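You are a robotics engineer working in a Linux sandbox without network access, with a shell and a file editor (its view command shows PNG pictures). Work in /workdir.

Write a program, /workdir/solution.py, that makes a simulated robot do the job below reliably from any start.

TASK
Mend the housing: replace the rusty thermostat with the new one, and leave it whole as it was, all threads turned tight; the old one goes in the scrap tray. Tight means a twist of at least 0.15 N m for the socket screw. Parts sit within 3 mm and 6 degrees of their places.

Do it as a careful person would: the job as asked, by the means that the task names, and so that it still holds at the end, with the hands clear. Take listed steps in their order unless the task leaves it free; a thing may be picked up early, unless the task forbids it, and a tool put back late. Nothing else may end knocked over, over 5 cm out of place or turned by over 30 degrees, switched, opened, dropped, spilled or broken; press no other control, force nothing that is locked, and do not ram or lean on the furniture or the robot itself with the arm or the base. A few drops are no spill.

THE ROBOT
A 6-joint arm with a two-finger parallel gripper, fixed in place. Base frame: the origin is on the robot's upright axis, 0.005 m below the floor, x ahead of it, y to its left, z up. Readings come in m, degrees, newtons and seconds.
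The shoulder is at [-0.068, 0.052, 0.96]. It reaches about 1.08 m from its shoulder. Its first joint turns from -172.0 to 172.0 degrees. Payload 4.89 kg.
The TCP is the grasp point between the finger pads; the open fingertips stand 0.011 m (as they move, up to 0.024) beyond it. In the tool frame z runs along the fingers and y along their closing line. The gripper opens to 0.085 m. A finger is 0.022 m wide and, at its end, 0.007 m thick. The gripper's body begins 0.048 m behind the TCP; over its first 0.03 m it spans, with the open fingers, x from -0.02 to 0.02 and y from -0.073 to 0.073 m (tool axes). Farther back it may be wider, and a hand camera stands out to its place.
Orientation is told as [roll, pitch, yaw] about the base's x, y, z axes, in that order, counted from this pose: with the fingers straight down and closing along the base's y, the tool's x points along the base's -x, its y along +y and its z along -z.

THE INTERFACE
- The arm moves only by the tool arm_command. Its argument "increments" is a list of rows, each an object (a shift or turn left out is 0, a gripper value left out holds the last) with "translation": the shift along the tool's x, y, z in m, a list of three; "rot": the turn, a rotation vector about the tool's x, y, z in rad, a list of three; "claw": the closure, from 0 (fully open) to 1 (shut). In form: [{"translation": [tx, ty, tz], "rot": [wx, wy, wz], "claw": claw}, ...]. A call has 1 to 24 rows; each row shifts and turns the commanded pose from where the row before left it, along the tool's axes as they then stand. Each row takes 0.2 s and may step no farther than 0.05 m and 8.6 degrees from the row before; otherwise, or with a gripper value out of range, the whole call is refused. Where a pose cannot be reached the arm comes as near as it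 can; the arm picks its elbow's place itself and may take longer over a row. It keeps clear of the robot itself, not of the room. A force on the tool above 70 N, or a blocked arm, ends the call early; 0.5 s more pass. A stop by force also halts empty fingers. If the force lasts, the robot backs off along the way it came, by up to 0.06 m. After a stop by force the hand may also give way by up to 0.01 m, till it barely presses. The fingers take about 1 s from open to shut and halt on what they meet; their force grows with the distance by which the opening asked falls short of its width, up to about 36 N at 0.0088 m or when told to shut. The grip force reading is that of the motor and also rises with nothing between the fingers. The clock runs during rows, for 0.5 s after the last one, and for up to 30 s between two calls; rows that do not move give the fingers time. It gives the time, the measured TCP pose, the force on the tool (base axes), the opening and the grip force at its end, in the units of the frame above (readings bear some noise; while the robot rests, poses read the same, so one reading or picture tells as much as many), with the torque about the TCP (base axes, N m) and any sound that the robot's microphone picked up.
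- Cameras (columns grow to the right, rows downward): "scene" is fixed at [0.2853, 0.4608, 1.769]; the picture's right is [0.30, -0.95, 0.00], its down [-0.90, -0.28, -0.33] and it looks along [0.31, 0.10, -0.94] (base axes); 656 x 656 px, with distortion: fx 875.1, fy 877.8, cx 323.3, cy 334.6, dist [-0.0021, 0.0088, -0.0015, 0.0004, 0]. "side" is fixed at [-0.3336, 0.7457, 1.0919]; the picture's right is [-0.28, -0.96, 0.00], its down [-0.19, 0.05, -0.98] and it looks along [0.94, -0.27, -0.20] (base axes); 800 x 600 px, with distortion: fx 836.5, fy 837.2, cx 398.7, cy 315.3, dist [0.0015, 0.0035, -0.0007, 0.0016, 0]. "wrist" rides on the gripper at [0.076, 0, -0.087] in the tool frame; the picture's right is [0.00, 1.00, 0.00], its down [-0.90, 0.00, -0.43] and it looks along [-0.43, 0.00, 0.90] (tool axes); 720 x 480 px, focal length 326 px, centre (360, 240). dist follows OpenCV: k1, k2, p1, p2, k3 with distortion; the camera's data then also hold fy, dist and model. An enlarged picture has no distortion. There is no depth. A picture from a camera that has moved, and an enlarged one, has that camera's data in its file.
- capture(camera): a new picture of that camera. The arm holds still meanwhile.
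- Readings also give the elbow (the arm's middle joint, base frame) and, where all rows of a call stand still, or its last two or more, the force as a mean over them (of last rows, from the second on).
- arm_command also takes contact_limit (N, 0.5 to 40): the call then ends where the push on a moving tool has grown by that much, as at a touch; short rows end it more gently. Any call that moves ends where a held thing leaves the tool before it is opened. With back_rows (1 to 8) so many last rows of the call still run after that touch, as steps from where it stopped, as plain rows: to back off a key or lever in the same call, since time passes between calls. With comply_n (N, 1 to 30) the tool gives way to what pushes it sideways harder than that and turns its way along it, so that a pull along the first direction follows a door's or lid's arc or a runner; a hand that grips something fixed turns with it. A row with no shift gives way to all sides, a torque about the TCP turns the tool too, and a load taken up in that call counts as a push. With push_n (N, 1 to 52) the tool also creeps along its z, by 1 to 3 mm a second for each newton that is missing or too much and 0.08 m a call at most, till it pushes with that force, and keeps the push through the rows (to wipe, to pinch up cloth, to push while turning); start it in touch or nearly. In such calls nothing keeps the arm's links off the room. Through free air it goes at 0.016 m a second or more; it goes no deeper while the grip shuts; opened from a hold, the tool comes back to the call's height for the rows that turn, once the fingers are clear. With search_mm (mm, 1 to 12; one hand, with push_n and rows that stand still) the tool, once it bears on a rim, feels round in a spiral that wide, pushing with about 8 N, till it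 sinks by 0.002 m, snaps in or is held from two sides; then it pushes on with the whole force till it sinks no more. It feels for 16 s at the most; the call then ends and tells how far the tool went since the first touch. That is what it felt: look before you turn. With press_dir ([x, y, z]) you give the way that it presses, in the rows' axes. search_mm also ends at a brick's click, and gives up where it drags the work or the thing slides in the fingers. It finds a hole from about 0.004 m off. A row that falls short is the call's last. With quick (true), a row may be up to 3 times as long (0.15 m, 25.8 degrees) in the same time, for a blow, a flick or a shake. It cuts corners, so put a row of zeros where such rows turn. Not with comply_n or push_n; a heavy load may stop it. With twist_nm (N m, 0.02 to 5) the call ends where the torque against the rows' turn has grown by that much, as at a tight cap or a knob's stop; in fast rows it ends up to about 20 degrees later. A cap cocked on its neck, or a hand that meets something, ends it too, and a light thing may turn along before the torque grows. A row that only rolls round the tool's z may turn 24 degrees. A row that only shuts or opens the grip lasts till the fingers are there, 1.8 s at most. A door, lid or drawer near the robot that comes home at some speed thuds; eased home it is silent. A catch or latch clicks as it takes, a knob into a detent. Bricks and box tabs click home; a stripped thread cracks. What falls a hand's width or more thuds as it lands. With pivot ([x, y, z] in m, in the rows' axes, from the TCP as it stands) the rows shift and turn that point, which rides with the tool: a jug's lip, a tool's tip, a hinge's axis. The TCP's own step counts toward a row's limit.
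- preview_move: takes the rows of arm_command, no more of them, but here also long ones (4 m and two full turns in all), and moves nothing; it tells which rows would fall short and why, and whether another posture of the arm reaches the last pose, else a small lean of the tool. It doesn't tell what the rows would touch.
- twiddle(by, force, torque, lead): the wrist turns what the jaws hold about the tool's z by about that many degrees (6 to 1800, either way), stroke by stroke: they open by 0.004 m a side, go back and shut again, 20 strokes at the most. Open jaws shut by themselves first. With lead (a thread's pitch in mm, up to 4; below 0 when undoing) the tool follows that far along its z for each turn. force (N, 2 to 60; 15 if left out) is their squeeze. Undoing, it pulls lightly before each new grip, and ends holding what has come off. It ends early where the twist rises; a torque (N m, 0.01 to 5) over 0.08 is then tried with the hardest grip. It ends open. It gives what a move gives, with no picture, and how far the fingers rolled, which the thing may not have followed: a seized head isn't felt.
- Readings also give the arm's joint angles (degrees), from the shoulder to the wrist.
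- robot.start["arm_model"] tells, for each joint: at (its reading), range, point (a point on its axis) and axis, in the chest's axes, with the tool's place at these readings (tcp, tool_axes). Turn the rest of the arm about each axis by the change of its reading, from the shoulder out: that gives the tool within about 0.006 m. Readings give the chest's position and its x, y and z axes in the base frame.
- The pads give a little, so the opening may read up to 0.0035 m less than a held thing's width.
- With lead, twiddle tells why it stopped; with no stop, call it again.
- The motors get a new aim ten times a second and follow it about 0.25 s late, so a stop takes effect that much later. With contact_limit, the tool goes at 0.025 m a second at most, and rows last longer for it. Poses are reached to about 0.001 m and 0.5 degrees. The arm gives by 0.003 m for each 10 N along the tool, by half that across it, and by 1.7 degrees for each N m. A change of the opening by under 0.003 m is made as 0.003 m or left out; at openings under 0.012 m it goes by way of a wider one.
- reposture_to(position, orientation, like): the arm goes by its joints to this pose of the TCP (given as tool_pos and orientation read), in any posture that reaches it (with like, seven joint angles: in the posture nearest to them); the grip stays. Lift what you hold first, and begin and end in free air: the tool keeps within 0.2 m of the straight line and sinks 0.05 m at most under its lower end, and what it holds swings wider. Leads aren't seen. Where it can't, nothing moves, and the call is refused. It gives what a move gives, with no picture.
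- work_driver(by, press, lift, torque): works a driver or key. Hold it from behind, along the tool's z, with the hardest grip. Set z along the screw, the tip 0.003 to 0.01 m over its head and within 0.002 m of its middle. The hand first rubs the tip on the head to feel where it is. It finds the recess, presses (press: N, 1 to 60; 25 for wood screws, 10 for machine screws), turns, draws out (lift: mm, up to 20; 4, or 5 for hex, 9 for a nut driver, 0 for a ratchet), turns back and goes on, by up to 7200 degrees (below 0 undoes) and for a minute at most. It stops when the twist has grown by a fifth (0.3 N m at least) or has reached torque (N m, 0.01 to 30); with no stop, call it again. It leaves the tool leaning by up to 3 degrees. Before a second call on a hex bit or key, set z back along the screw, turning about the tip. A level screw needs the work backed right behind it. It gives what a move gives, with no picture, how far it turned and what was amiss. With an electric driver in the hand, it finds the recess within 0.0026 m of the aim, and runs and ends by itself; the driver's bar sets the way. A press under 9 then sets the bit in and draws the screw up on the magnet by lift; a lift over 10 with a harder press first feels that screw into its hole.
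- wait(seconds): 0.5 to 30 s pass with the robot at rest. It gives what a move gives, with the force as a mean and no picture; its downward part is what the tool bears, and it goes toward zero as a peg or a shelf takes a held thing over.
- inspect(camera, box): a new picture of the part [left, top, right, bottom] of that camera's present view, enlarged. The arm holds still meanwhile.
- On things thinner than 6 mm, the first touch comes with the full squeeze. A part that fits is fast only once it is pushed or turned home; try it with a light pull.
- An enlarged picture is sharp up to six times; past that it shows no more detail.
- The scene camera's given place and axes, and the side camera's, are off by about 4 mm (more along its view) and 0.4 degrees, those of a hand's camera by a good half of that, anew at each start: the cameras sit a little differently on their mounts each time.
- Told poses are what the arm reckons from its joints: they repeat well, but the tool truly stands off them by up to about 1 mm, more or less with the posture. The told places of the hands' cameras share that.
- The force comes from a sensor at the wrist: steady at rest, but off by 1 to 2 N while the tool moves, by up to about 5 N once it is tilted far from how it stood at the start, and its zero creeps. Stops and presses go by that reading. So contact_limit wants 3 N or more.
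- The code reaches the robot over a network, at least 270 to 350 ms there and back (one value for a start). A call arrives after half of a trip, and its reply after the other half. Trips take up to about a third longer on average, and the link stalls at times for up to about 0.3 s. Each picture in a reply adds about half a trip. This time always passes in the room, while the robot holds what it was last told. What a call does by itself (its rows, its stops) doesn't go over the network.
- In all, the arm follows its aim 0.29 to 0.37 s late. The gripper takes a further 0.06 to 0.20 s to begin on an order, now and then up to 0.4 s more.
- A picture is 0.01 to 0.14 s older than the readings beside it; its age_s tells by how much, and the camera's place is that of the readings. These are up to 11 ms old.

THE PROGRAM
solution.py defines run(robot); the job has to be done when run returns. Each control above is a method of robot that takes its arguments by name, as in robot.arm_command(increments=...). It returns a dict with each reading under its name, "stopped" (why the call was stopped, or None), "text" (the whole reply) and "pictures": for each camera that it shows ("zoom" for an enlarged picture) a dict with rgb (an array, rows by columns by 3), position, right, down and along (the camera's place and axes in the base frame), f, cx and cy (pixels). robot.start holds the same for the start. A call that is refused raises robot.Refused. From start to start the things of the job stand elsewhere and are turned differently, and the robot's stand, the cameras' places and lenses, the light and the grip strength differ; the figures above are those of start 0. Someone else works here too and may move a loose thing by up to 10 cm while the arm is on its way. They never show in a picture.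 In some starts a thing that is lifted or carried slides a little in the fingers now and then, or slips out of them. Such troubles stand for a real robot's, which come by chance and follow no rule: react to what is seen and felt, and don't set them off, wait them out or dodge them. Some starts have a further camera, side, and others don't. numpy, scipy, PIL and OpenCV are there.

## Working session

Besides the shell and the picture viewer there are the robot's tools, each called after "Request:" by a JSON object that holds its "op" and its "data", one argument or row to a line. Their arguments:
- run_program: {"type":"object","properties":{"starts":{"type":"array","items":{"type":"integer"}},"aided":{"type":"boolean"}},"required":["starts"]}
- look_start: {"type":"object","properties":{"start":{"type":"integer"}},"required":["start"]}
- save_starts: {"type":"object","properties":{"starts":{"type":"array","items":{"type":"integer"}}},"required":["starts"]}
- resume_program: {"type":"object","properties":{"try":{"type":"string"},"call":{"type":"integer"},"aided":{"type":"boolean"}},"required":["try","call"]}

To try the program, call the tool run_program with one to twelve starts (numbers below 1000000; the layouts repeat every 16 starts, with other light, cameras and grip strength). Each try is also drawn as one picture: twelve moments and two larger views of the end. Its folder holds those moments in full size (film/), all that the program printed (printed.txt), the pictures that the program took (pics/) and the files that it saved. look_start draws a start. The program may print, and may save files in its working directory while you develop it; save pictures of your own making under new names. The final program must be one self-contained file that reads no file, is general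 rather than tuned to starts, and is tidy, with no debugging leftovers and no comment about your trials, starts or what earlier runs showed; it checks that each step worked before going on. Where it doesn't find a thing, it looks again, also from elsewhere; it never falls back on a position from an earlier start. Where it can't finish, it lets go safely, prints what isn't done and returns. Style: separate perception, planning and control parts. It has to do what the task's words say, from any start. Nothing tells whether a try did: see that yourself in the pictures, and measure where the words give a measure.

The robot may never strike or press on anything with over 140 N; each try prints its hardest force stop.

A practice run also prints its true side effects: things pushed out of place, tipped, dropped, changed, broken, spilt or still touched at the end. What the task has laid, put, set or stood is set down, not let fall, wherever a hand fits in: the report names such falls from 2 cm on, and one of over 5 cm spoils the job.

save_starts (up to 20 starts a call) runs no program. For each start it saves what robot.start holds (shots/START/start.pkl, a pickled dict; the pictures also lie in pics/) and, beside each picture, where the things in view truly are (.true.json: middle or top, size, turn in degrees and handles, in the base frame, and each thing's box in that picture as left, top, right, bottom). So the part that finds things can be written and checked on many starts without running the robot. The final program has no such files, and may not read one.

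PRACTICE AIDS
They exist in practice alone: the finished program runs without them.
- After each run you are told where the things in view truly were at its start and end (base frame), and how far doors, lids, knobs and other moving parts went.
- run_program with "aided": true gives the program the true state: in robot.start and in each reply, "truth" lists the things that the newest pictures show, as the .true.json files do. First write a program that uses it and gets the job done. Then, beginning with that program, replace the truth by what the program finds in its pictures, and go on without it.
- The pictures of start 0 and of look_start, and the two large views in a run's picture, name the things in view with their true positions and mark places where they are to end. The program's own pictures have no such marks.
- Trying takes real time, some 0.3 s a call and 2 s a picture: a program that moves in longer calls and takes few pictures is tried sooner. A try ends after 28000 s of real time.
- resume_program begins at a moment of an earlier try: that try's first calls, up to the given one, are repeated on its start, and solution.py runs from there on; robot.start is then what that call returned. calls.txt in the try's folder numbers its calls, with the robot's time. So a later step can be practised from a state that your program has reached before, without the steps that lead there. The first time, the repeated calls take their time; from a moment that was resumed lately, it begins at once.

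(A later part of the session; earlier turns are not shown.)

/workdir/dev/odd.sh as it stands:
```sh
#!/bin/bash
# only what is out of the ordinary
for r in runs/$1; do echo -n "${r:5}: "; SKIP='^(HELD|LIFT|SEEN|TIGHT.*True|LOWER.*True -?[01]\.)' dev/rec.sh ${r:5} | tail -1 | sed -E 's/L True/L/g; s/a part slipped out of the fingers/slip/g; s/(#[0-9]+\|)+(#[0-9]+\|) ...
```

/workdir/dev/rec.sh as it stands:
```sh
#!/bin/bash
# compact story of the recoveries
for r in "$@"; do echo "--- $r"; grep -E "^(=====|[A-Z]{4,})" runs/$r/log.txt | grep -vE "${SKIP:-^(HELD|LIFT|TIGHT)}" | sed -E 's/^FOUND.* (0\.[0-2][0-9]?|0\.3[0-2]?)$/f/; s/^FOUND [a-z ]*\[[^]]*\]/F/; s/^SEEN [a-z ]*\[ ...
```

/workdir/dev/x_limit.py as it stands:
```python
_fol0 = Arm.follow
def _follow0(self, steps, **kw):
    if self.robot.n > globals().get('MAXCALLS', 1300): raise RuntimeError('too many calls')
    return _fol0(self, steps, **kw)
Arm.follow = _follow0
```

```bash
cd /workdir && sed -n 1,400p src/40_job.py
```

```text
# ======================================================================================
# The job
# ======================================================================================

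def first_found(find, views):
    return next(filter(None, map(find, views)), None)


class Bench:
    """What is known of where things are: places holds where parts were put, loose where they were last seen."""

    def __init__(self):
        self.housing = None
        self.tray = None
        self.places = {}
        self.loose = {}

    def at(self, x, y, z, yaw=0.0):
        """An upright pose, given in the housing frame."""
        return self.housing @ Pose.upright((x, y, z), yaw)

    def height(self, pose):
        return pose.position[2] - self.housing.position[2]

    def raised(self, pose, height):
        return pose.shifted((height - self.height(pose)) * UP)

    def screw_place(self, side, lift=0.0):
        return self.at(side * SCREW_SPACING, 0, SCREW_SEAT + lift, 90 + 90 * side)

    def is_in_thread(self, side, place):
        return np.linalg.norm(self.screw_place(side, THREAD_LENGTH / 2).local(place.position)) < THREAD_LENGTH

    def is_loose(self, part):
        place = self.places.get(part.name)
        return part in (NEW, OUTLET) and (place is None or self.height(place) < 0.001)

    def is_scrapped(self, pose):
        x, y, z = self.tray.local(pose(THERMOSTAT_HEIGHT / 2 * UP))
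        return abs(x) < TRAY_HALF[0] - 0.015 and abs(y) < TRAY_HALF[1] - 0.015 and z < TRAY_RIM + 0.006

    def terrain(self, without, leaflet=LEAFLET_FOOT, drift=0.0):
        """The map of the bench, less one part; loose things may have been moved by as much as drift."""
        things = {part.name: (self.places[part.name], part.body.solids) for part in PARTS if self.places.get(part.name)}
        for part in (part for part in PARTS if part.name in self.loose):
            reach = part.radius + drift if drift else 0.023
            envelope = drum((0, reach), (part.body.height, reach))
            things[part.name] = (self.loose[part.name], part.body.solids + [envelope])
        things.update(housing=(self.housing, FIXED_SOLIDS), tray=(self.tray, TRAY_SOLIDS),
                      leaflet=(self.at(0, leaflet, 0), LEAFLET_SOLIDS))
        return Terrain(self.housing, [thing for name, thing in things.items() if name != without.name],
                       [place.position for name, place in self.loose.items() if name != without.name])

    def terrain_about(self, part, pose):
        """The map of the bench round a fallen part, which must lie in front of the leaflet."""
        return self.terrain(part, max(LEAFLET_FOOT, self.housing.local(pose(part.body.corners))[:, 1].max() + 0.03))


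class Scout(Bench):
    """Takes the empty hand about the bench and finds things with its camera."""

    def __init__(self, robot):
        super().__init__()
        self.arm = Arm(robot)
        self.rounds = []
        self.hints = []

    # ---- getting about ----

    def overhead(self, hand):
        """The hand upright and clear of everything on the bench, as nearly over one of its poses as the arm reaches."""
        pose = self.raised(Pose.upright(hand.position, hand.yaw), max(TRAVEL_HEIGHT, self.height(hand)))
        nearer = (pose.shifted(-share * pose.position * (1, 1, 0)) for share in np.arange(0, 0.3, 0.015))
        return next(filter(self.arm.can_reach, nearer), pose)

    def rise(self):
        arm = self.arm
        if self.height(arm.aim) < TRAVEL_HEIGHT - 0.003:
            back = arm.aim @ Pose(min(0.012, TRAVEL_HEIGHT - self.height(arm.aim)) * UP)
            arm.move(*filter(arm.can_reach, [back]), self.overhead(back), stride=0.02)

    def travel(self, goal, opening=None):
        self.rise()
        self.arm.move(self.overhead(goal), opening=opening)
        self.arm.move(goal, stride=0.02)

    def within_reach(self, goal):
        return self.arm.can_reach(self.overhead(goal), goal)

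    def go_to_look(self, goal):
        """Take the open hand to a pose, or as far toward it as the arm reaches."""
        self.rise()
        with contextlib.suppress(OutOfReach):
            self.arm.move(self.overhead(goal), opening=FULL_OPENING)

    # ---- things that stand ----

    def first_views(self):
        """Pictures of the room, from where the arm stands and then from over the bench."""
        arm = self.arm
        view = arm.look_from_above()
        yield view
        x, y, z = view.on_level(view.centre, arm.pose.position[2] + 0.06)
        for turn in (0, 25, -25, 50, -50):
            arm.move(Pose.upright(z * UP, np.degrees(np.arctan2(y, x)) + turn) @ Pose((0.6, 0, 0)))
            yield arm.look()
            yield arm.look_from_above()

    def bench_views(self):
        """Pictures of the bench from the hand camera, each from another place."""
        for spot in VIEW_SPOTS:
            self.go_to_look(self.at(*spot, 90))
            yield self.arm.look()

    def seek(self, name, find, views=None):
        pose = first_found(find, views or self.bench_views())
        if pose is None:
            raise Trouble(f"the {name} was not found")
        return pose

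    def screw_lift(self, side):
        """Feel with the shut fingers how far a screw stands above its seat."""
        arm = self.arm
        touch = self.screw_place(side).shifted((SCREW_LENGTH + FINGERTIP) * UP)
        above = touch.shifted(0.014 * UP)
        if np.linalg.norm(touch.local(arm.aim.position)[:2]) < 0.005:
            arm.move(above, stride=0.01)
        else:
            self.travel(above, 0)
        arm.set_fingers(0)
        if not arm.feel(-0.024 * UP):
            self.places[SCREWS[side].name] = None
            raise Trouble("no screw was felt where there should be one")
        lift = self.height(arm.pose) - self.height(touch)
        arm.move(arm.aim.shifted(0.007 * UP))
        note("LIFT", side, round(lift * 1000, 2))
        return lift

    def survey(self):
        """Find the housing's frame: roughly, then from close by on several sides, and its height by touch."""
        arm = self.arm
        self.housing = self.seek("housing", find_housing, self.first_views())
        self.housing = self.seek("housing", find_housing)
        sightings = []
        for place, edges in (((-0.03, 0, 0.175, 180), HOUSING_EDGES), ((0, 0, 0.18, 90), HOUSING_EDGES),
                             ((0.16, 0.015, 0.175, 90), STAND_EDGES), ((0.03, 0, 0.175, 0), HOUSING_EDGES)):
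            self.go_to_look(self.at(*place))
            sightings.append((arm.look(self.housing(points_of(edges))), edges))
        fit, arm.mount_error = calibrate(sightings, self.housing)
        self.housing = fit.pose
        if fit.support < 0.6:
            raise Trouble("the housing was not made out")
        fit, arm.mount_error = calibrate(sightings, self.housing.shifted(self.screw_lift(-1) * UP), level_known=True)
        self.housing = fit.pose
        self.places = {KEY.name: self.at(*KEY_SLEEVE, STAND_TOP), OUTLET.name: self.at(0, 0, OUTLET_SEAT),
                       OLD.name: self.at(0, 0, THERMOSTAT_SEAT),
                       **{screw.name: self.screw_place(side) for side, screw in SCREWS.items()}}

    def find_standing(self, part, view, frame, half=(0.45, 0.3)):
        if part is OUTLET:
            return find_outlet(view, frame, half)
        return find_thermostat(view, frame, half, rusty=part is OLD)

    def look_round(self, count=3):
        """Picture the bench from so many places, and note where the loose things stand; gives the views."""
        def tray_in(view):
            return find_tray(view, self.housing.position[2])

        views = list(itertools.islice(self.bench_views(), count))
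        self.tray = first_found(tray_in, views) or self.tray or self.seek("tray", tray_in)
        self.loose = {}
        for part in filter(self.is_loose, PARTS):
            place = first_found(lambda view: self.find_standing(part, view, self.housing), views)
            if place:
                self.loose[part.name] = self.raised(place, 0)
        return views

    def look_closer(self, part, rough):
        """The pose of a thermostat or of the outlet that stands near a place, or None."""
        rough = Pose(rough.position, self.housing.rotation)
        self.go_to_look(self.raised(rough @ Pose.upright((0, 0.03, 0), 90), TRAVEL_HEIGHT))
        view = self.arm.look(rough(points_of(rectangle(0.03 * UP, (part.radius + 0.02,) * 2, "light", 0))))
        return self.find_standing(part, view, rough, (0.06, 0.06))

    def look_at(self, part, pose, margin=0.008):
        eye = pose.local((self.arm.pose @ self.arm.mount).position)
        points = pose(points_of(part.edges(eye)))
        return self.arm.look(np.concatenate([points + margin * way for way in (*np.eye(3), *-np.eye(3))]))

    def seen_at(self, part, place):
        """Where the hand camera shows a part that should be at a place, or None if it is not there."""
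        fit = check_place(self.look_at(part, place), part.edges, place)
        note("SEEN", part.name, place.local(fit.pose.position) * 1000, round(fit.pose.yaw - place.yaw, 1), round(fit.support, 2))
        return fit.pose if fit.support > 0.4 else None

    # ---- things that have fallen ----

    def close_views(self, part, point, sides):
        """Enlarged pictures of a place from several sides."""
        views = []
        for yaw, back in sides:
            goal = self.raised(Pose.upright(point, self.housing.yaw + yaw), 0) @ Pose((-back, 0, 0))
            self.go_to_look(goal.shifted(max(TRAVEL_HEIGHT, self.housing.local(goal.position)[1] + 0.04) * UP))
            views.append(self.arm.look(point + (part.body.height + 0.01) * np.concatenate([np.eye(3), -np.eye(3)])))
        return views

    def could_be(self, part, pose):
        """Whether a pose is above the bench and is not that of another thing that looks like the part."""
        twins = [self.loose.get(other.name) or self.places.get(other.name)
                 for other in PARTS if other.body is part.body and other.name != part.name]
        twins += [self.at(0, 0, OUTLET_SEAT - OUTLET_FLANGE)] * (part is OUTLET)
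        middle, apart = part.body.middle, 0.02 if part in (OLD, NEW) else 0.007
        return (self.housing.local(pose(part.body.corners))[:, 2].min() > -0.005
                and all(np.linalg.norm(pose(middle) - twin(middle)) > apart for twin in twins if twin))

    def search(self, part, views, sides):
        """Seek a part, however it lies, where the views show a change on the bench and where it has lately been."""
        recent, older = (changed_places(self.rounds[k], views, self.housing, part.body.height) for k in (-1, 0))
        levels = self.housing.position[2] + np.array([0, PLATE_TOP])
        tried, fits = [], []
        for point in recent[:2] + [hint(part.body.middle) for hint in self.hints] + recent[2:] + older:
            if all(np.linalg.norm(point - other) > 0.012 for other in tried):
                tried.append(point)
                fit = find_body(self.close_views(part, point, sides), part.body, point, levels)
                note("FOUND", part.name, self.housing.local(point) * 1000, self.housing.local(fit.pose(part.body.middle)) * 1000, round(fit.pose.tilt), round(fit.support, 2))
                if self.could_be(part, fit.pose):
                    fits.append(fit)
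                    if fit.support > 0.43:
                        break
        fits = [fit for fit in fits if fit.support > 0.33]
        if not fits:
            return None
        pose = max(fits, key=lambda fit: fit.support).pose
        return (part in (OUTLET, OLD, NEW) and pose.tilt < 8 and self.look_closer(part, pose)) or pose


class Handler(Scout):
    """Takes parts and puts them down, and gets back those that slip out of the fingers."""

    def __init__(self, robot):
        super().__init__(robot)
        self.carried = None
        self.held = None
        self.misses = []

    # ---- taking and putting ----

    def take(self, part):
        """Grip a part, wherever it has got to."""
        arm = self.arm
        sink = part.body.height - part.grip.position[2] + FINGERTIP + 0.007
        place = self.places.get(part.name)
        for _ in range(5):
            place = place or self.locate(part)
            loose = self.height(place) < 0.001
            self.travel(place.shifted(sink * UP) @ part.grip, part.opening)
            seen = self.seen_at(part, place)
            if loose and (seen is None or np.linalg.norm(place.local(seen.position)[:2]) > 0.002):
                place = seen and self.raised(seen, 0)
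                continue
            if not arm.feel(-sink * UP, stride=0.002):
                arm.set_fingers(0)
                if arm.holds(part):
                    return self.hold(part, place)
                arm.set_fingers(part.opening)
            place, self.hints = None, [place]
        raise Trouble(f"the {part.name} could not be gripped")

    def hold(self, part, place):
        """Note that a part has been gripped at a place."""
        self.carried, self.held = part, part.grip.inverse()
        self.places[part.name], self.hints = None, [place]

    def lift(self, depth, way=UP):
        """Draw the held part out of its seat."""
        goal = self.arm.aim.position + depth * way
        for _ in range(3):
            if not self.arm.feel(goal - self.arm.aim.position, limit=10, stride=0.003):
                return
        raise Trouble(f"the {self.carried.name} is stuck")

    def check_grip(self):
        """See how the held part sits in the fingers; gives how far its foot has slid."""
        part, first = self.carried, self.held
        if not self.arm.holds(part):
            raise Trouble(f"the {part.name} is no longer held as it was")
        for _ in range(5 if part.edges else 0):
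            before = self.held
            fit = fit_held(self.look_at(part, self.arm.pose @ before, 0.012), part.edges, before)
            note("HELD", part.name, (part.grip @ fit.pose).position * 1000, (part.grip @ fit.pose).turn, round(fit.support, 2))
            if fit.support > 0.4:
                self.held = fit.pose
            if np.linalg.norm(self.held.position - before.position) < 0.004 and (before.inverse() @ self.held).tilt < 4:
                break
        return np.linalg.norm(self.held.position - first.position)

    def hand_for(self, place):
        """The pose of the hand that brings the held part to a place.  A screw is left leaning."""
        hand = place @ self.held.inverse()
        if self.carried in SCREWS.values():
            hand = place.shifted(place.position - place(self.held.position))
        return hand

    def route_to(self, goal):
        """The safest way that the arm can take with the held part to above a pose of the hand."""
        arm, part = self.arm, self.carried
        corners = part.body.corners
        points = np.concatenate([hand_points(part.width), self.held(corners), self.held(corners * (0.5, 0.5, 1))])
        for drift, gap in ((LOOSE_DRIFT, min(0.006 + 0.22 * part.body.height, 0.022)), (0, 0.005)):
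            for route in low_routes(self.terrain(part, drift=drift), arm.aim, goal, arm.bearing, points, gap):
                if arm.can_reach(*route):
                    return route
        raise OutOfReach(f"the {part.name} cannot be brought to its place")

    def hover(self, place):
        """Bring the held part to a place in free air."""
        arm, part = self.arm, self.carried
        self.hints = self.hints[:1] + [place]
        arm.move(*self.route_to(self.hand_for(place)), stride=0.026)
        self.check_grip()
        sink = self.height(arm.aim) - self.height(self.hand_for(place))
        if sink > 0.02 and arm.feel(-sink * UP, limit=6, stride=0.005):
            raise Trouble(f"something is in the way of the {part.name}")
        for _ in range(3):
            arm.move(self.hand_for(place), stride=0.015)
            if self.check_grip() < 0.0008:
                break

    def lower(self, place, snug):
        """Let the held part down by feel; tells whether it came to rest at the height of the place."""
        arm = self.arm

        def left():
            return self.height(arm.pose @ self.held) - self.height(place)

        touched = left() > 0.011 and arm.feel((0.009 - left()) * UP, stride=0.0015)
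        lean = (arm.pose @ self.held).rotation[:, 2] * (1, 1, 0)
        if self.carried in SCREWS.values() and left() < 0.011 and np.linalg.norm(lean) > 0.05:
            arm.feel(-0.022 * lean - 0.002 * UP, limit=15, stride=0.0005)
            touched = False
        touched = touched or arm.feel(-(left() + 0.007) * UP)
        note("LOWER", self.carried.name, touched, round(left() * 1000, 1))
        if snug and touched and left() > 0.0015:
            arm.ease_in()
            note("EASED", round(left() * 1000, 1))
        if snug and not self.carried.edges:
            return touched and left() < 0.012 and arm.is_fenced_in()
        return touched and -0.008 < left() < (0.0025 if snug else 0.012)

    def release(self, place):
        self.arm.set_fingers(self.carried.opening)
        self.places[self.carried.name] = place
        self.loose.pop(self.carried.name, None)
        self.carried = None

    def put(self, place, depth, snug=True):
        """Set the held part down in a seat that is so deep."""
        doubt = 0.0012 if self.carried.edges else 0.004
        for x, y in ((0, 0), (0, 0), (1, 0), (-1, 0), (0, 1), (0, -1)):
            self.hover(place.shifted(self.housing.rotation @ (doubt * x, doubt * y, depth + 0.007)))
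            if self.lower(place, snug):
                return self.release(place)
            self.lift(0.006)
        raise Trouble(f"the {self.carried.name} did not go down to its place")

    def set_down(self, spot, depth, snug=False):
        """Put the held part on a spot, as upright as the arm can."""
        part = self.carried
        terrain, points = self.terrain(part), hand_points(part.opening)
        for place in landings(part, self.held, spot):
            hand = self.hand_for(place)
            above = hand.shifted((depth + 0.05) * UP)
            if terrain.headroom(hand(points), 0.004) > -0.002 and self.arm.can_reach(above, hand):
                return self.put(place, depth, snug)
        raise OutOfReach(f"the {part.name} cannot be brought to its place")

    def sits(self, part, place):
        """Look whether a part that has just been put down is true in its seat."""
        self.arm.move(self.arm.aim.shifted(0.04 * UP), stride=0.015)
        self.arm.move(place.shifted(0.05 * UP) @ part.grip, opening=FULL_OPENING, stride=0.002)
        seen = self.seen_at(part, place)
        self.places[part.name] = seen and self.raised(seen, self.height(place))
        return (seen is not None and np.linalg.norm(place.local(seen.position)[:2]) < 0.002
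                and np.radians(abs(wrapped(seen.yaw - place.yaw))) * part.radius < 0.0016)

    # ---- mishaps ----

    def ready_place(self, part, pose):
        """The place of a part if it stands upright where its usual grip has room, else None."""
        if pose.tilt > 8:
            return None
        place = Pose.upright(pose(0.8 * part.body.height * UP) - 0.8 * part.body.height * UP, pose.yaw)
        place = self.raised(place, 0) if self.height(place) < 0.002 else place
        turns = range(0, 180, 15) if part.body.is_round else [0]
        terrain, points = self.terrain_about(part, pose), part.grip(hand_points(part.opening))
        for margin, turn in itertools.product((0.01, 0.004, 0.001), turns):
            turned = facing(place @ Pose.spin(turn), self.housing.yaw + 90 - part.grip.yaw)
            if terrain.headroom(turned(points), margin) > 0.001 and self.within_reach(turned @ part.grip):
                return turned
        return None
```

```bash
cd /workdir && sed -n 400,720p src/40_job.py
```

```text
        return None

    def is_untried(self, hand):
        offsets = [miss.inverse() @ hand for miss in self.misses]
        return all(np.linalg.norm(offset.position) > 0.01 or offset.tilt + abs(wrapped(offset.yaw, 180)) > 15
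                   for offset in offsets)

    def reach_in(self, hand, opening):
        """Feel along the fingers toward a pose of the hand, and end just clear of whatever they meet."""
        arm, back = self.arm, hand.rotation[:, 2]
        self.travel(hand @ STAND_OFF, opening)
        if not arm.feel(hand.position + 0.008 * back - arm.aim.position, stride=0.003):
            arm.feel(-0.009 * back)
        arm.follow([Step(arm.aim.shifted(0.001 * back))])

    def nudge(self, part, pose):
        """Push a part that cannot be pinched where it lies a little way into the open."""
        for hand, shift in nudges(part, pose, self.terrain_about(part, pose)):
            if self.is_untried(hand) and self.within_reach(hand @ STAND_OFF):
                note("NUDGE", shift @ self.housing.rotation * 1000, round(hand.tilt), round(hand.yaw - self.housing.yaw))
                self.misses.append(hand)
                self.reach_in(hand, 0)
                self.arm.feel(shift, limit=6)
                return self.arm.move(self.arm.aim @ STAND_OFF, stride=0.008)

    def pick_up(self, part, pose):
        """Pinch a part that lies at a pose and lift it; tells whether it is held."""
        arm = self.arm
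        choices = pinch_choices(part, pose, self.terrain_about(part, pose))
        for choice in choices:
            hand = pose @ choice.grip
            if self.is_untried(hand) and self.within_reach(hand @ STAND_OFF):
                note("PINCH", choice.width, choice.grip.position * 1000, round(choice.grip.tilt), "hand", round(hand.tilt), round(hand.yaw - self.housing.yaw), len(choices), [c is choice for c in choices].index(True))
                self.reach_in(hand, choice.opening)
                arm.set_fingers(0)
                if arm.holds(choice):
                    self.hold(choice, pose)
                    self.lift(STAND_OFF.position[2], hand.rotation[:, 2])
                    return True
                self.misses.append(hand)
                arm.set_fingers(choice.opening)
                arm.move(hand @ STAND_OFF, stride=0.008)
                return False
        self.nudge(part, pose)
        return False

    def stand_up(self):
        """Set the held part down where it can be found and taken in the usual way."""
        part = self.carried
        if part.body is KEY_BODY and can_stand(part, self.held):
            self.set_down(self.housing((*KEY_SLEEVE, STAND_TOP)), SLEEVE_TOP - STAND_TOP, snug=True)
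        else:
            self.set_down(free_place(self.terrain(part), [(0, 0, 0)], 0.11, self.arm.pose.position).position, 0.005)
        self.places[part.name] = None

    def locate(self, part):
        """Search the bench for a part, and stand it up if it has fallen; gives its place."""
        self.places[part.name] = None
        setbacks = 0
        for attempt in itertools.takewhile(lambda _: setbacks < 7, range(12)):
            views = self.look_round(3 + setbacks)
            pose = self.loose.get(part.name)
            if pose:
                pose = self.look_closer(part, pose)
                if not pose and attempt == 0:
                    continue
            pose = self.raised(pose, 0) if pose else self.search(part, views, VIEW_SIDES[setbacks % 2])
            if not pose:
                setbacks += 3
                continue
            place = pose if part is OLD and self.is_scrapped(pose) else self.ready_place(part, pose)
            if place:
                return place
            self.hints = [pose]
            if self.pick_up(part, pose):
                self.stand_up()
            else:
                setbacks += 1
        raise Lost(f"the {part.name} could not be found and stood up")

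    def place_of(self, part):
        self.places[part.name] = self.places[part.name] or self.locate(part)
        return self.places[part.name]

    def let_go(self):
        """Open the fingers, after setting down whatever is still between them."""
        arm = self.arm
        arm.set_fingers(0)
        if arm.opening > 0.004:
            with contextlib.suppress(Dropped):
                arm.feel(-self.height(arm.aim) * UP, stride=0.003)
        self.carried = self.carried._replace(opening=min(max(self.carried.opening, arm.opening + 0.01), FULL_OPENING))
        self.release(None)

    def free_hand(self, trouble):
        """After a mishap, put down whatever the hand still holds."""
        if self.carried and not isinstance(trouble, Dropped) and self.arm.opening > 0.004:
            self.carried = self.carried._replace(width=self.arm.opening)
            with contextlib.suppress(Trouble):
                self.lift(0.02)
                self.stand_up()
        if self.carried:
            self.let_go()

    def persist(self, step):
        """Repeat a step till it tells that it has worked."""
        if not self.carried:
            self.rounds = self.rounds[:1] + [self.look_round()]
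        failure = Trouble("it failed again and again")
        for _ in range(5):
            try:
                if step():
                    return
            except Lost:
                raise
            except Trouble as trouble:
                note("TROUBLE", trouble)
                failure = trouble
                self.free_hand(trouble)
        raise failure


class Job(Handler):
    """The steps of the repair."""

    # ---- the key ----

    def turn_key(self):
        """Swing the key's handle round in its sleeve, away from the holes that take the screws."""
        place = self.at(*KEY_SLEEVE, STAND_TOP, 90)
        self.take(KEY)
        self.arm.move(place @ KEY.grip)
        self.release(place)
        return True

    def return_key(self, yaw=0.0):
        if not self.carried:
            self.take(KEY)
        self.put(self.at(*KEY_SLEEVE, STAND_TOP, yaw), SLEEVE_TOP - STAND_TOP)
        return True

    def key_over(self, side):
        """Hold the key over a screw; where it has slid askew in the fingers, grip it anew in its sleeve."""
        for last in (False, False, True):
            if not self.carried:
                self.take(KEY)
                self.lift(SLEEVE_TOP - STAND_TOP)
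            places = leanings(self.at(side * SCREW_SPACING, 0, SCREW_SEAT + SCREW_LENGTH + 0.005, 90))
            reached = (place for place in places if self.arm.can_reach(self.hand_for(place.shifted(0.01 * UP))))
            self.hover(next(reached, places[-1]))
            if last or (self.held.tilt < 3 and abs(self.held.position[0]) < 0.006):
                return
            self.return_key(90)

    def tighten(self, side):
        """Draw a screw up with the key, and prove the twist with the key still in the socket."""
        arm = self.arm
        self.key_over(side)
        arm.drive(by=360, press=10, lift=5, torque=0.5)
        key = arm.pose @ self.held
        seated = abs(self.height(key) - (SCREW_SEAT + SCREW_LENGTH - SOCKET_DEPTH)) < 0.002
        tight = seated and arm.wring(self.at(side * SCREW_SPACING, 0, 0), -30, 0.22)
        note("TIGHT", side, round(self.height(key) * 1000, 1), tight, arm.twist)
        if tight:
            arm.follow([Step(arm.aim @ Pose.spin(4))])
        self.lift(0.01)
        return tight

    def crack(self, side):
        """Start a screw that is too tight for the fingers."""
        self.key_over(side)
        self.arm.drive(by=-90, press=10, lift=5, torque=2)
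        self.lift(0.01)
        return self.return_key(90)

    # ---- the screws ----

    def straddle(self, middle, way):
        """Bring the open fingers down beside a screw head from just above it, ready for a stroke."""
        arm = self.arm
        arm.move(self.raised(middle @ Pose.spin(-way * SWING), self.height(arm.aim)), opening=SCREW.opening)
        if arm.feel((self.height(middle) - self.height(arm.aim)) * UP, stride=0.002):
            raise Trouble("the fingers met something at a screw")

    def strokes(self, middle, way, count, **options):
        turn, back = stroke_steps(middle, way, **options)
        if self.arm.follow(count * (turn + back)):
            raise Trouble("the hand was stopped while turning a screw")

    def unscrew(self, side):
        """Turn a screw out with the fingers; tells whether it has come free and is held."""
        arm = self.arm
        lift = self.screw_lift(side)
        middle = self.screw_place(side) @ SCREW.grip
        self.straddle(middle, 1)
        self.strokes(middle, 1, 2, squeeze=SCREW.width)
        self.strokes(middle, 1, int((THREAD_LENGTH - lift) / STROKE_LEAD) - 1)
        middle = middle.shifted(0.006 * UP)
        turn, back = stroke_steps(middle, 1, 0.0013)
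        arm.move(turn[0].pose)
        for _ in range(14):
            arm.follow(turn)
            if not arm.feel(0.004 * UP) and arm.holds(SCREW):
                arm.set_fingers(0)
                self.hold(SCREWS[side], self.screw_place(side, THREAD_LENGTH))
                return True
            arm.follow(turn[-1:] + back)
        return False

    def remove_screw(self, side):
        if not self.is_in_thread(side, self.place_of(SCREWS[side])):
            self.take(SCREWS[side])
        elif not self.unscrew(side):
            if self.screw_lift(side) < THREAD_PITCH:
                self.persist(lambda: self.crack(side))
            return False
        self.lift(0.014)
        self.put(self.at(*STAND_HOLES[side]), STAND_TOP - STAND_HOLES[side][2])
        return True

    def run_down(self, side, lift):
        """Turn a screw in with the fingers, from just above it; tells whether its head has come down."""
        middle = self.screw_place(side) @ SCREW.grip
        for _ in range(3):
            self.straddle(middle.shifted(0.001 * UP), -1)
            self.strokes(middle.shifted(0.001 * UP), -1, 4, pull=-0.001)
            self.strokes(middle, -1, int(lift / STROKE_LEAD))
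            lift = self.screw_lift(side)
            if lift < 0.0008:
                return True
        return False

    def fit_screw(self, side):
        """Put a screw in and run it down; one that has stuck on its way down is first taken out again."""
        if not self.is_in_thread(side, self.place_of(SCREWS[side])):
            self.take(SCREWS[side])
        elif not self.unscrew(side):
            return self.run_down(side, self.screw_lift(side))
        self.lift(0.018)
        self.put(self.screw_place(side, THREAD_LENGTH), OUTLET_FLANGE)
        return self.run_down(side, THREAD_LENGTH)

    # ---- the outlet and the thermostats ----

    def remove_outlet(self):
        self.take(OUTLET)
        self.lift(0.024)
        place = free_place(self.terrain(OUTLET), points_of(FLANGE_EDGES), 0.035, self.housing.position)
        self.put(place, 0.008, snug=False)
        return True

    def scrap_old(self):
        if not self.is_scrapped(self.place_of(OLD)):
            self.take(OLD)
            self.lift(0.039)
            self.set_down(self.tray((0, 0, TRAY_FLOOR)) * (0.99, 0.99, 1), TRAY_RIM)
            self.look_round()
            if not self.is_scrapped(self.places[OLD.name]):
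                self.places[OLD.name] = None
        return self.places[OLD.name] is not None

    def seat(self, part, height, depth):
        self.take(part)
        self.lift(0.01)
        place = facing(self.at(0, 0, height), (self.arm.pose @ self.held).yaw)
        self.put(place, depth)
        return self.sits(part, place)

    # ---- the whole ----

    def withdraw(self):
        if self.housing:
            self.go_to_look(self.at(0, -0.1, 0.26, 90))

    def plan(self):
        def again(step, *details):
            return lambda: self.persist(lambda: step(*details))

        return [
            ("find the housing", self.survey),
            ("turn the key aside", again(self.turn_key)),
            ("take the right screw out", again(self.remove_screw, 1)),
            ("take the left screw out", again(self.remove_screw, -1)),
            ("lift the outlet off", again(self.remove_outlet)),
            ("scrap the rusty thermostat", again(self.scrap_old)),
            ("seat the new thermostat", again(self.seat, NEW, THERMOSTAT_SEAT, 0.039)),
            ("put the outlet back", again(self.seat, OUTLET, OUTLET_SEAT, 0.024)),
            ("put the left screw in", again(self.fit_screw, -1)),
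            ("put the right screw in", again(self.fit_screw, 1)),
            ("tighten the left screw", again(self.tighten, -1)),
            ("tighten the right screw", again(self.tighten, 1)),
            ("put the key back", again(self.return_key)),
            ("take the hand away", self.withdraw),
        ]


def run(robot):
    job = Job(robot)
    steps = job.plan()
    for index, (_, step) in enumerate(steps):
        try:
            step()
        except (Trouble, robot.Refused) as trouble:
            print(f"Stopped: {trouble}.  Not done: {'; '.join(name for name, _ in steps[index:])}.")
            with contextlib.suppress(Trouble, robot.Refused):
                job.free_hand(trouble)
                job.withdraw()
            return
    print("Done.")
```

```bash
cd /workdir && sed -i 's/if lift < 0.0008:/if lift < 0.001:/' src/40_job.py && python3 dev/build.py dev/hook.py dev/x_limit.py && python3 -c "import ast;ast.parse(open('solution.py').read())" && python3 -m pyflakes solution.py 2>&1 | head; sed -n 145,260p src/10_perception.py
```

```text
python3.13: No module named pyflakes
            segment(0.012 * UP - flank, 0.002 * UP - flank, "light", 1, 5),
            segment(0.002 * UP + flank, 0.012 * UP + flank, "light", 1, 5)]


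def key_edges(eye):
    """The outline of the key's handle, a rounded bar, as the eye sees it; the key's tip is the origin."""
    signs = np.array([(x, y, z) for x in (1, -1) for y in (1, -1) for z in (1, -1)])
    core = signs * np.subtract(HANDLE_HALF, HANDLE_ROUNDING) + (KEY_LENGTH - HANDLE_HALF[2]) * UP
    seen = Rotation.align_vectors([UP], [eye - core.mean(0)])[0].apply(core - eye)
    ring = core[cv2.convexHull((seen[:, :2] / -seen[:, 2:]).astype(np.float32), returnPoints=False)[:, 0]]
    edges = []
    for start, end in zip(ring, np.roll(ring, -1, 0)):
        length = np.linalg.norm(end - start)
        out = np.cross(end - start, eye - start)
        lift = np.cross(out, end - start) * HANDLE_ROUNDING ** 2 / (out @ out)
        out = lift + out / np.linalg.norm(out) * np.sqrt(max(HANDLE_ROUNDING ** 2 - lift @ lift, 0))
        edges.append(segment(start + out, end + out, "red", 1, 40 if length > 0.03 else 12))
    return edges


def match_edge(view, pose, edge, reach):
    """Seek the edge across its expected course: pixels found, normals, and which of them count."""
    pixels = view.project(pose(edge.points))
    along = view.project(pose(edge.points + 1e-4 * edge.tangents)) - pixels
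    along /= np.linalg.norm(along, axis=1, keepdims=True) + 1e-12
    normals = np.column_stack([-along[:, 1], along[:, 0]])
    steps = np.arange(-reach - 1, reach + 1.01, 0.5)
    probes = pixels[:, None] + steps[None, :, None] * normals[:, None]
    probes = np.array([probes + k * along[:, None] for k in (-1.5, 0, 1.5)])
    profiles = np.array([view.sample(channel, probes).mean(0) for channel in edge.channel.split()])
    drops = profiles[..., :-2] - profiles[..., 2:]
    drop = drops[0] * edge.sign if edge.sign else np.linalg.norm(drops, axis=0)
    best = np.argmax(drop[:, 1:-1], 1) + 1
    before, peak, after = (drop[np.arange(len(best)), best + k] for k in (-1, 0, 1))
    found = (peak > 2.5) & (peak >= before) & (peak >= after) & view.shows(pose(edge.points))
    offsets = steps[best + 1] + found * 0.25 * (before - after) / np.minimum(before - 2 * peak + after, -1e-6)
    return pixels + offsets[:, None] * normals, normals, found


def fit_edges(sightings, arrange, spread, reaches):
    """Lay model edges on pictures.

    sightings: pairs of a view and the edges that it should show.  arrange: gives the model's pose
    for a vector of corrections, whose likely sizes are in spread.  reaches: search widths in pixels.
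    """
    spread = np.array(spread, float)
    clouds = [points_of(edges) for _, edges in sightings]

    def misses(scaled):
        pose = arrange(scaled * spread)
        return np.concatenate([((view.project(pose(cloud)) - pixels) * normals).sum(1)[found]
                               for (view, _), cloud, (pixels, normals, found) in zip(sightings, clouds, matches)])

    def costs(scaled):
        miss = misses(scaled)
        return np.concatenate([np.sign(miss) * softness * np.sqrt(np.log1p((miss / softness) ** 2)), scaled])

    best = np.zeros(len(spread))
    for reach in reaches:
        pose, softness = arrange(best * spread), reach / 4
        matches = [[np.concatenate(part) for part in zip(*(match_edge(view, pose, edge, reach) for edge in edges))]
                   for view, edges in sightings]
        best = least_squares(costs, best, method="lm", max_nfev=12 * len(best) + 12).x
    pose = arrange(best * spread)
    shown = sum(view.shows(pose(cloud)).sum() for (view, _), cloud in zip(sightings, clouds))
    return Fit(pose, (np.abs(misses(best)) < 1.3).sum() / max(shown, 0.5 * sum(map(len, clouds))))


def fit_upright(sightings, guess, spread, reaches):
    """Refine the place of an upright thing; spread is that across, in height and in yaw."""
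    def arrange(change):
        return guess @ Pose.upright(change[:3], change[3])

    return fit_edges(sightings, arrange, (spread[0], *spread), reaches)


def blobs(mask, least, closing=5):
    """The outlines of the patches in a mask, the largest first."""
    mask = cv2.morphologyEx(mask.astype(np.uint8), cv2.MORPH_CLOSE, np.ones((closing, closing), np.uint8))
    outlines, _ = cv2.findContours(mask, cv2.RETR_EXTERNAL, cv2.CHAIN_APPROX_NONE)
    return [o[:, 0].astype(float) for o in sorted(outlines, key=cv2.contourArea, reverse=True)
            if cv2.contourArea(o) >= least]


def bounding_box(points):
    """Middle, side lengths and yaw of the smallest level rectangle round some points."""
    middle, sides, yaw = cv2.minAreaRect((points[:, :2] * 1000).astype(np.float32))
    return np.array([*np.divide(middle, 1000), points[0, 2]]), np.divide(sides, 1000), yaw


def plate_guesses(view, outline):
    """The poses at which a red patch would be the base plate, seen whole along one side."""
    eye = view.pose.position
    middle, sides, yaw = bounding_box(view.on_level(outline, eye[2] - 1.0))
    for quarter in range(4):
        seen = np.roll(sides, quarter) / 2 + 1e-6
        for scale in PLATE_HALF / seen:
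            frame = Pose.upright(eye + scale * (middle - eye) - PLATE_EDGE_Z * UP, yaw + 90 * quarter)
            for way in (1, -1):
                yield frame @ Pose((*(way * (PLATE_HALF - scale * seen)), 0))


def housing_likeness(view, pose):
    """How well the colours agree with a red plate, its bright bolts and the dark stand beside it."""
    def border(margin):
        return points_of(rectangle((0, 0, PLATE_EDGE_Z), np.add(PLATE_HALF, margin), "red", 1))

    def share_red(points):
        return np.mean(view.at("redness", pose(points)) > 0.15)

    stand = view.at("light", pose(points_of(rectangle(STAND_MIDDLE, (0.04, 0.03), "light", 1))))
    bolts = view.at("light", pose(STAND_BOLTS))
    handle = [(*KEY_SLEEVE, STAND_TOP + KEY_LENGTH - 0.008)]
    return (share_red(border(-0.004)) - share_red(border(0.007)) - 0.3 * share_red(PLATE_BOLTS)
            + 0.2 * np.mean(stand < 0.6 * bolts.max()) + 0.3 * share_red(handle))
```

Request:
{"op": "run_program", "data": {
  "starts": [88,89,90,91,92,93],
  "aided": true
}}

```text
start 88: the program ran to its end; ended at 1111 s after 478 calls; force stops 0; side effects: none; picture: runs/031_start88/film.png
truly, at the start (base frame, m): new thermostat middle [0.381, 0.559, 0.776], turned -85.0 degrees; water outlet middle [0.48, 0.621, 0.841], turned -47.0 degrees; socket screw middle [0.448, 0.657, 0.812], turned -47.0 degrees; socket screw middle [0.513, 0.586, 0.812], turned -47.0 degrees; rusty thermostat middle [0.48, 0.621, 0.8], turned -47.0 degrees; scrap top [0.306, 0.765, 0.751], turned -41.0 degrees; scrap tray middle [0.306, 0.765, 0.765], turned -41.0 degrees
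truly, at the end (base frame, m): new thermostat middle [0.48, 0.621, 0.8], turned -47.0 degrees; water outlet middle [0.48, 0.621, 0.841], turned -48.0 degrees; socket screw middle [0.448, 0.657, 0.812], turned -160.0 degrees; socket screw middle [0.513, 0.586, 0.812], turned -78.0 degrees; rusty thermostat middle [0.301, 0.758, 0.78], turned -21.0 degrees; scrap top [0.306, 0.765, 0.751], turned -41.0 degrees; hex key middle [0.639, 0.471, 0.82], turned -48.0 degrees; scrap tray middle [0.306, 0.765, 0.765], turned -41.0 degrees; leaflet middle [0.66, 0.844, 0.88], turned -63.0 degrees
Done.

start 89: the program ran to its end; ended at 2272 s after 864 calls; force stops 0; side effects: th new on the floor; picture: runs/031_start89/film.png
truly, at the start (base frame, m): new thermostat middle [0.474, 0.558, 0.772], turned -17.0 degrees; water outlet middle [0.469, 0.698, 0.837], turned -43.0 degrees; socket screw middle [0.434, 0.731, 0.808], turned -43.0 degrees; socket screw middle [0.504, 0.666, 0.808], turned -43.0 degrees; rusty thermostat middle [0.469, 0.698, 0.796], turned -43.0 degrees; scrap top [0.353, 0.83, 0.747], turned -31.0 degrees; hex key middle [0.64, 0.561, 0.816], turned -43.0 degrees
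truly, at the end (base frame, m): new thermostat middle [-0.095, 0.349, 0.028], turned 147.0 degrees; water outlet middle [0.284, 0.719, 0.779], turned -43.0 degrees; socket screw middle [0.587, 0.61, 0.761], turned -65.0 degrees; socket screw middle [0.609, 0.589, 0.761], turned 107.0 degrees; rusty thermostat middle [0.347, 0.824, 0.776], turned -22.0 degrees; scrap top [0.353, 0.83, 0.747], turned -31.0 degrees; hex key middle [0.64, 0.561, 0.816], turned 47.0 degrees; scrap tray middle [0.353, 0.83, 0.761], turned -31.0 degrees; leaflet middle [0.676, 0.809, 0.876], turned -38.0 degrees
Stopped: the new thermostat could not be found and stood up.  Not done: seat the new thermostat; put the outlet back; put the left screw in; put the right screw in; tighten the left screw; tighten the right screw; put the key back; take the hand away.

start 90: the program ran to its end; ended at 1317 s after 569 calls; force stops 0; side effects: none; picture: runs/031_start90/film.png
truly, at the start (base frame, m): new thermostat middle [0.521, 0.447, 0.762], turned 52.0 degrees; water outlet middle [0.474, 0.633, 0.828], turned -41.0 degrees; socket screw middle [0.438, 0.665, 0.799], turned -41.0 degrees; socket screw middle [0.51, 0.602, 0.799], turned -41.0 degrees; rusty thermostat middle [0.474, 0.633, 0.786], turned -41.0 degrees; scrap top [0.293, 0.691, 0.738], turned -12.0 degrees; scrap tray middle [0.293, 0.691, 0.751], turned -12.0 degrees; hex key middle [0.649, 0.501, 0.807], turned -41.0 degrees
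truly, at the end (base frame, m): new thermostat middle [0.475, 0.634, 0.786], turned 138.0 degrees; water outlet middle [0.475, 0.633, 0.828], turned -41.0 degrees; socket screw middle [0.438, 0.665, 0.799], turned -80.0 degrees; socket screw middle [0.51, 0.602, 0.799], turned -56.0 degrees; rusty thermostat middle [0.287, 0.687, 0.766], turned -23.0 degrees; scrap top [0.293, 0.691, 0.738], turned -12.0 degrees; hex key middle [0.649, 0.501, 0.807], turned -41.0 degrees; scrap tray middle [0.293, 0.691, 0.751], turned -12.0 degrees; leaflet middle [0.655, 0.786, 0.866], turned -32.0 degrees
Done.

start 91: the program ran to its end; ended at 1123 s after 486 calls; force stops 0; side effects: none; picture: runs/031_start91/film.png
truly, at the start (base frame, m): new thermostat middle [0.345, 0.57, 0.766], turned 178.0 degrees; water outlet middle [0.398, 0.708, 0.831], turned -44.0 degrees; socket screw middle [0.363, 0.741, 0.802], turned -44.0 degrees; socket screw middle [0.432, 0.674, 0.802], turned -44.0 degrees; scrap top [0.182, 0.866, 0.741], turned -43.0 degrees; hex key middle [0.565, 0.566, 0.81], turned -44.0 degrees
truly, at the end (base frame, m): new thermostat middle [0.397, 0.708, 0.79], turned 135.0 degrees; water outlet middle [0.397, 0.708, 0.831], turned -44.0 degrees; socket screw middle [0.363, 0.741, 0.802], turned -75.0 degrees; socket screw middle [0.432, 0.674, 0.802], turned 177.0 degrees; rusty thermostat middle [0.182, 0.859, 0.77], turned -12.0 degrees; scrap top [0.182, 0.866, 0.741], turned -43.0 degrees; hex key middle [0.566, 0.567, 0.81], turned -44.0 degrees; scrap tray middle [0.182, 0.866, 0.755], turned -43.0 degrees; leaflet middle [0.531, 0.981, 0.87], turned -46.0 degrees
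Done.

start 92: the program ran to its end; ended at 1159 s after 442 calls; force stops 0; side effects: none; picture: runs/031_start92/film.png
truly, at the start (base frame, m): new thermostat middle [0.665, 0.354, 0.76], turned -18.0 degrees; water outlet middle [0.644, 0.588, 0.826], turned -52.0 degrees; socket screw middle [0.614, 0.626, 0.797], turned -52.0 degrees; socket screw middle [0.673, 0.55, 0.797], turned -52.0 degrees; rusty thermostat middle [0.644, 0.588, 0.784], turned -52.0 degrees; scrap top [0.458, 0.656, 0.736], turned -71.0 degrees; scrap tray middle [0.458, 0.656, 0.749], turned -71.0 degrees; hex key middle [0.791, 0.425, 0.805], turned -52.0 degrees
truly, at the end (base frame, m): new thermostat middle [0.643, 0.588, 0.784], turned -51.0 degrees; water outlet middle [0.643, 0.588, 0.826], turned -52.0 degrees; socket screw middle [0.614, 0.626, 0.797], turned -85.0 degrees; socket screw middle [0.673, 0.55, 0.797], turned -84.0 degrees; rusty thermostat middle [0.452, 0.651, 0.764], turned -34.0 degrees; scrap top [0.458, 0.656, 0.736], turned -71.0 degrees; hex key middle [0.789, 0.425, 0.805], turned -52.0 degrees; scrap tray middle [0.458, 0.656, 0.749], turned -71.0 degrees; leaflet middle [0.769, 0.84, 0.865], turned -69.0 degrees
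Done.

start 93: the program ran to its end; ended at 1081 s after 460 calls; force stops 0; side effects: none; picture: runs/031_start93/film.png
truly, at the start (base frame, m): new thermostat middle [0.4, 0.702, 0.774], turned 145.0 degrees; water outlet middle [0.443, 0.791, 0.84], turned -43.0 degrees; socket screw middle [0.408, 0.824, 0.811], turned -43.0 degrees; socket screw middle [0.478, 0.758, 0.811], turned -43.0 degrees; rusty thermostat middle [0.443, 0.791, 0.798], turned -43.0 degrees; scrap top [0.234, 0.889, 0.75], turned -73.0 degrees; hex key middle [0.613, 0.652, 0.819], turned -43.0 degrees
truly, at the end (base frame, m): new thermostat middle [0.442, 0.791, 0.798], turned 137.0 degrees; water outlet middle [0.443, 0.791, 0.84], turned -43.0 degrees; socket screw middle [0.408, 0.824, 0.811], turned -63.0 degrees; socket screw middle [0.478, 0.758, 0.811], turned -74.0 degrees; rusty thermostat middle [0.231, 0.879, 0.778], turned -15.0 degrees; scrap top [0.234, 0.889, 0.75], turned -73.0 degrees; hex key middle [0.615, 0.652, 0.819], turned -43.0 degrees; scrap tray middle [0.234, 0.889, 0.763], turned -73.0 degrees; leaflet middle [0.56, 1.077, 0.879], turned -27.0 degrees
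Done.
```

```bash
cd /workdir && dev/odd.sh '031_*'; cat dev/sec.sh; grep -n "=====\|TROUBLE" runs/031_start89/log.txt
```

```text
031_start88: #8|TROUBLE slip|F [-11 -72 13] 0 0.84|#13|
031_start89: #2|TROUBLE slip|F [99 6 13] 0 0.87|#6|TROUBLE slip|f|f|f|f|f|f|f|f|F [-174 9 32] 0 0.87|F [-174 9 32] 0 0.78|f|f|f|f|F [-1 -1 65] 174 0.33|f|f|f|f|F [-174 9 32] 0 0.88|f|F [-174 9 32] 0 0.77|f|f|f|f|f|f|f|f|F [-174 9 32] 0 0.88|f|F [-174 9 32 ] 0 0.78|
031_start90: #3|TROUBLE slip|F [-70 -168 5] 81 0.56|PINCH 0.013 45 hand 36 57 190 0|F [-19 -159 14 ] 0 0.78|#4|TROUBLE slip|F [-0 -0 93 ] 0 0.5|#13|
031_start91: #6|L 6.2|EASED 0.1|#9|TROUBLE slip|F [93 -45 13] 0 0.79|#13|
031_start92: #6|L 3.8|EASED -2.7|#11|TIGHT 1 78.5 False 0.01|#13|
031_start93: #13|
#!/bin/bash
# sec.sh rundir from to : log between section indices, compact
awk -v a="$2" -v b="$3" '/^=====/{s=$2} (s>=a && s<=b)' runs/$1/log.txt | sed -E 's/([0-9]\.[0-9])[0-9]([] ].*F=)/\1\2/; s/ +/ /g; s/\[ /[/g; s/ \]/]/g; s/stopped in row ([0-9]+): the force on the tool changed.*/TOUCH\1/'
8:===== 0 find the housing
34:===== 1 turn the key aside
58:===== 2 take the right screw out
125:TROUBLE a part slipped out of the fingers
189:===== 3 take the left screw out
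263:===== 4 lift the outlet off
308:===== 5 scrap the rusty thermostat
361:===== 6 seat the new thermostat
397:TROUBLE a part slipped out of the fingers
```

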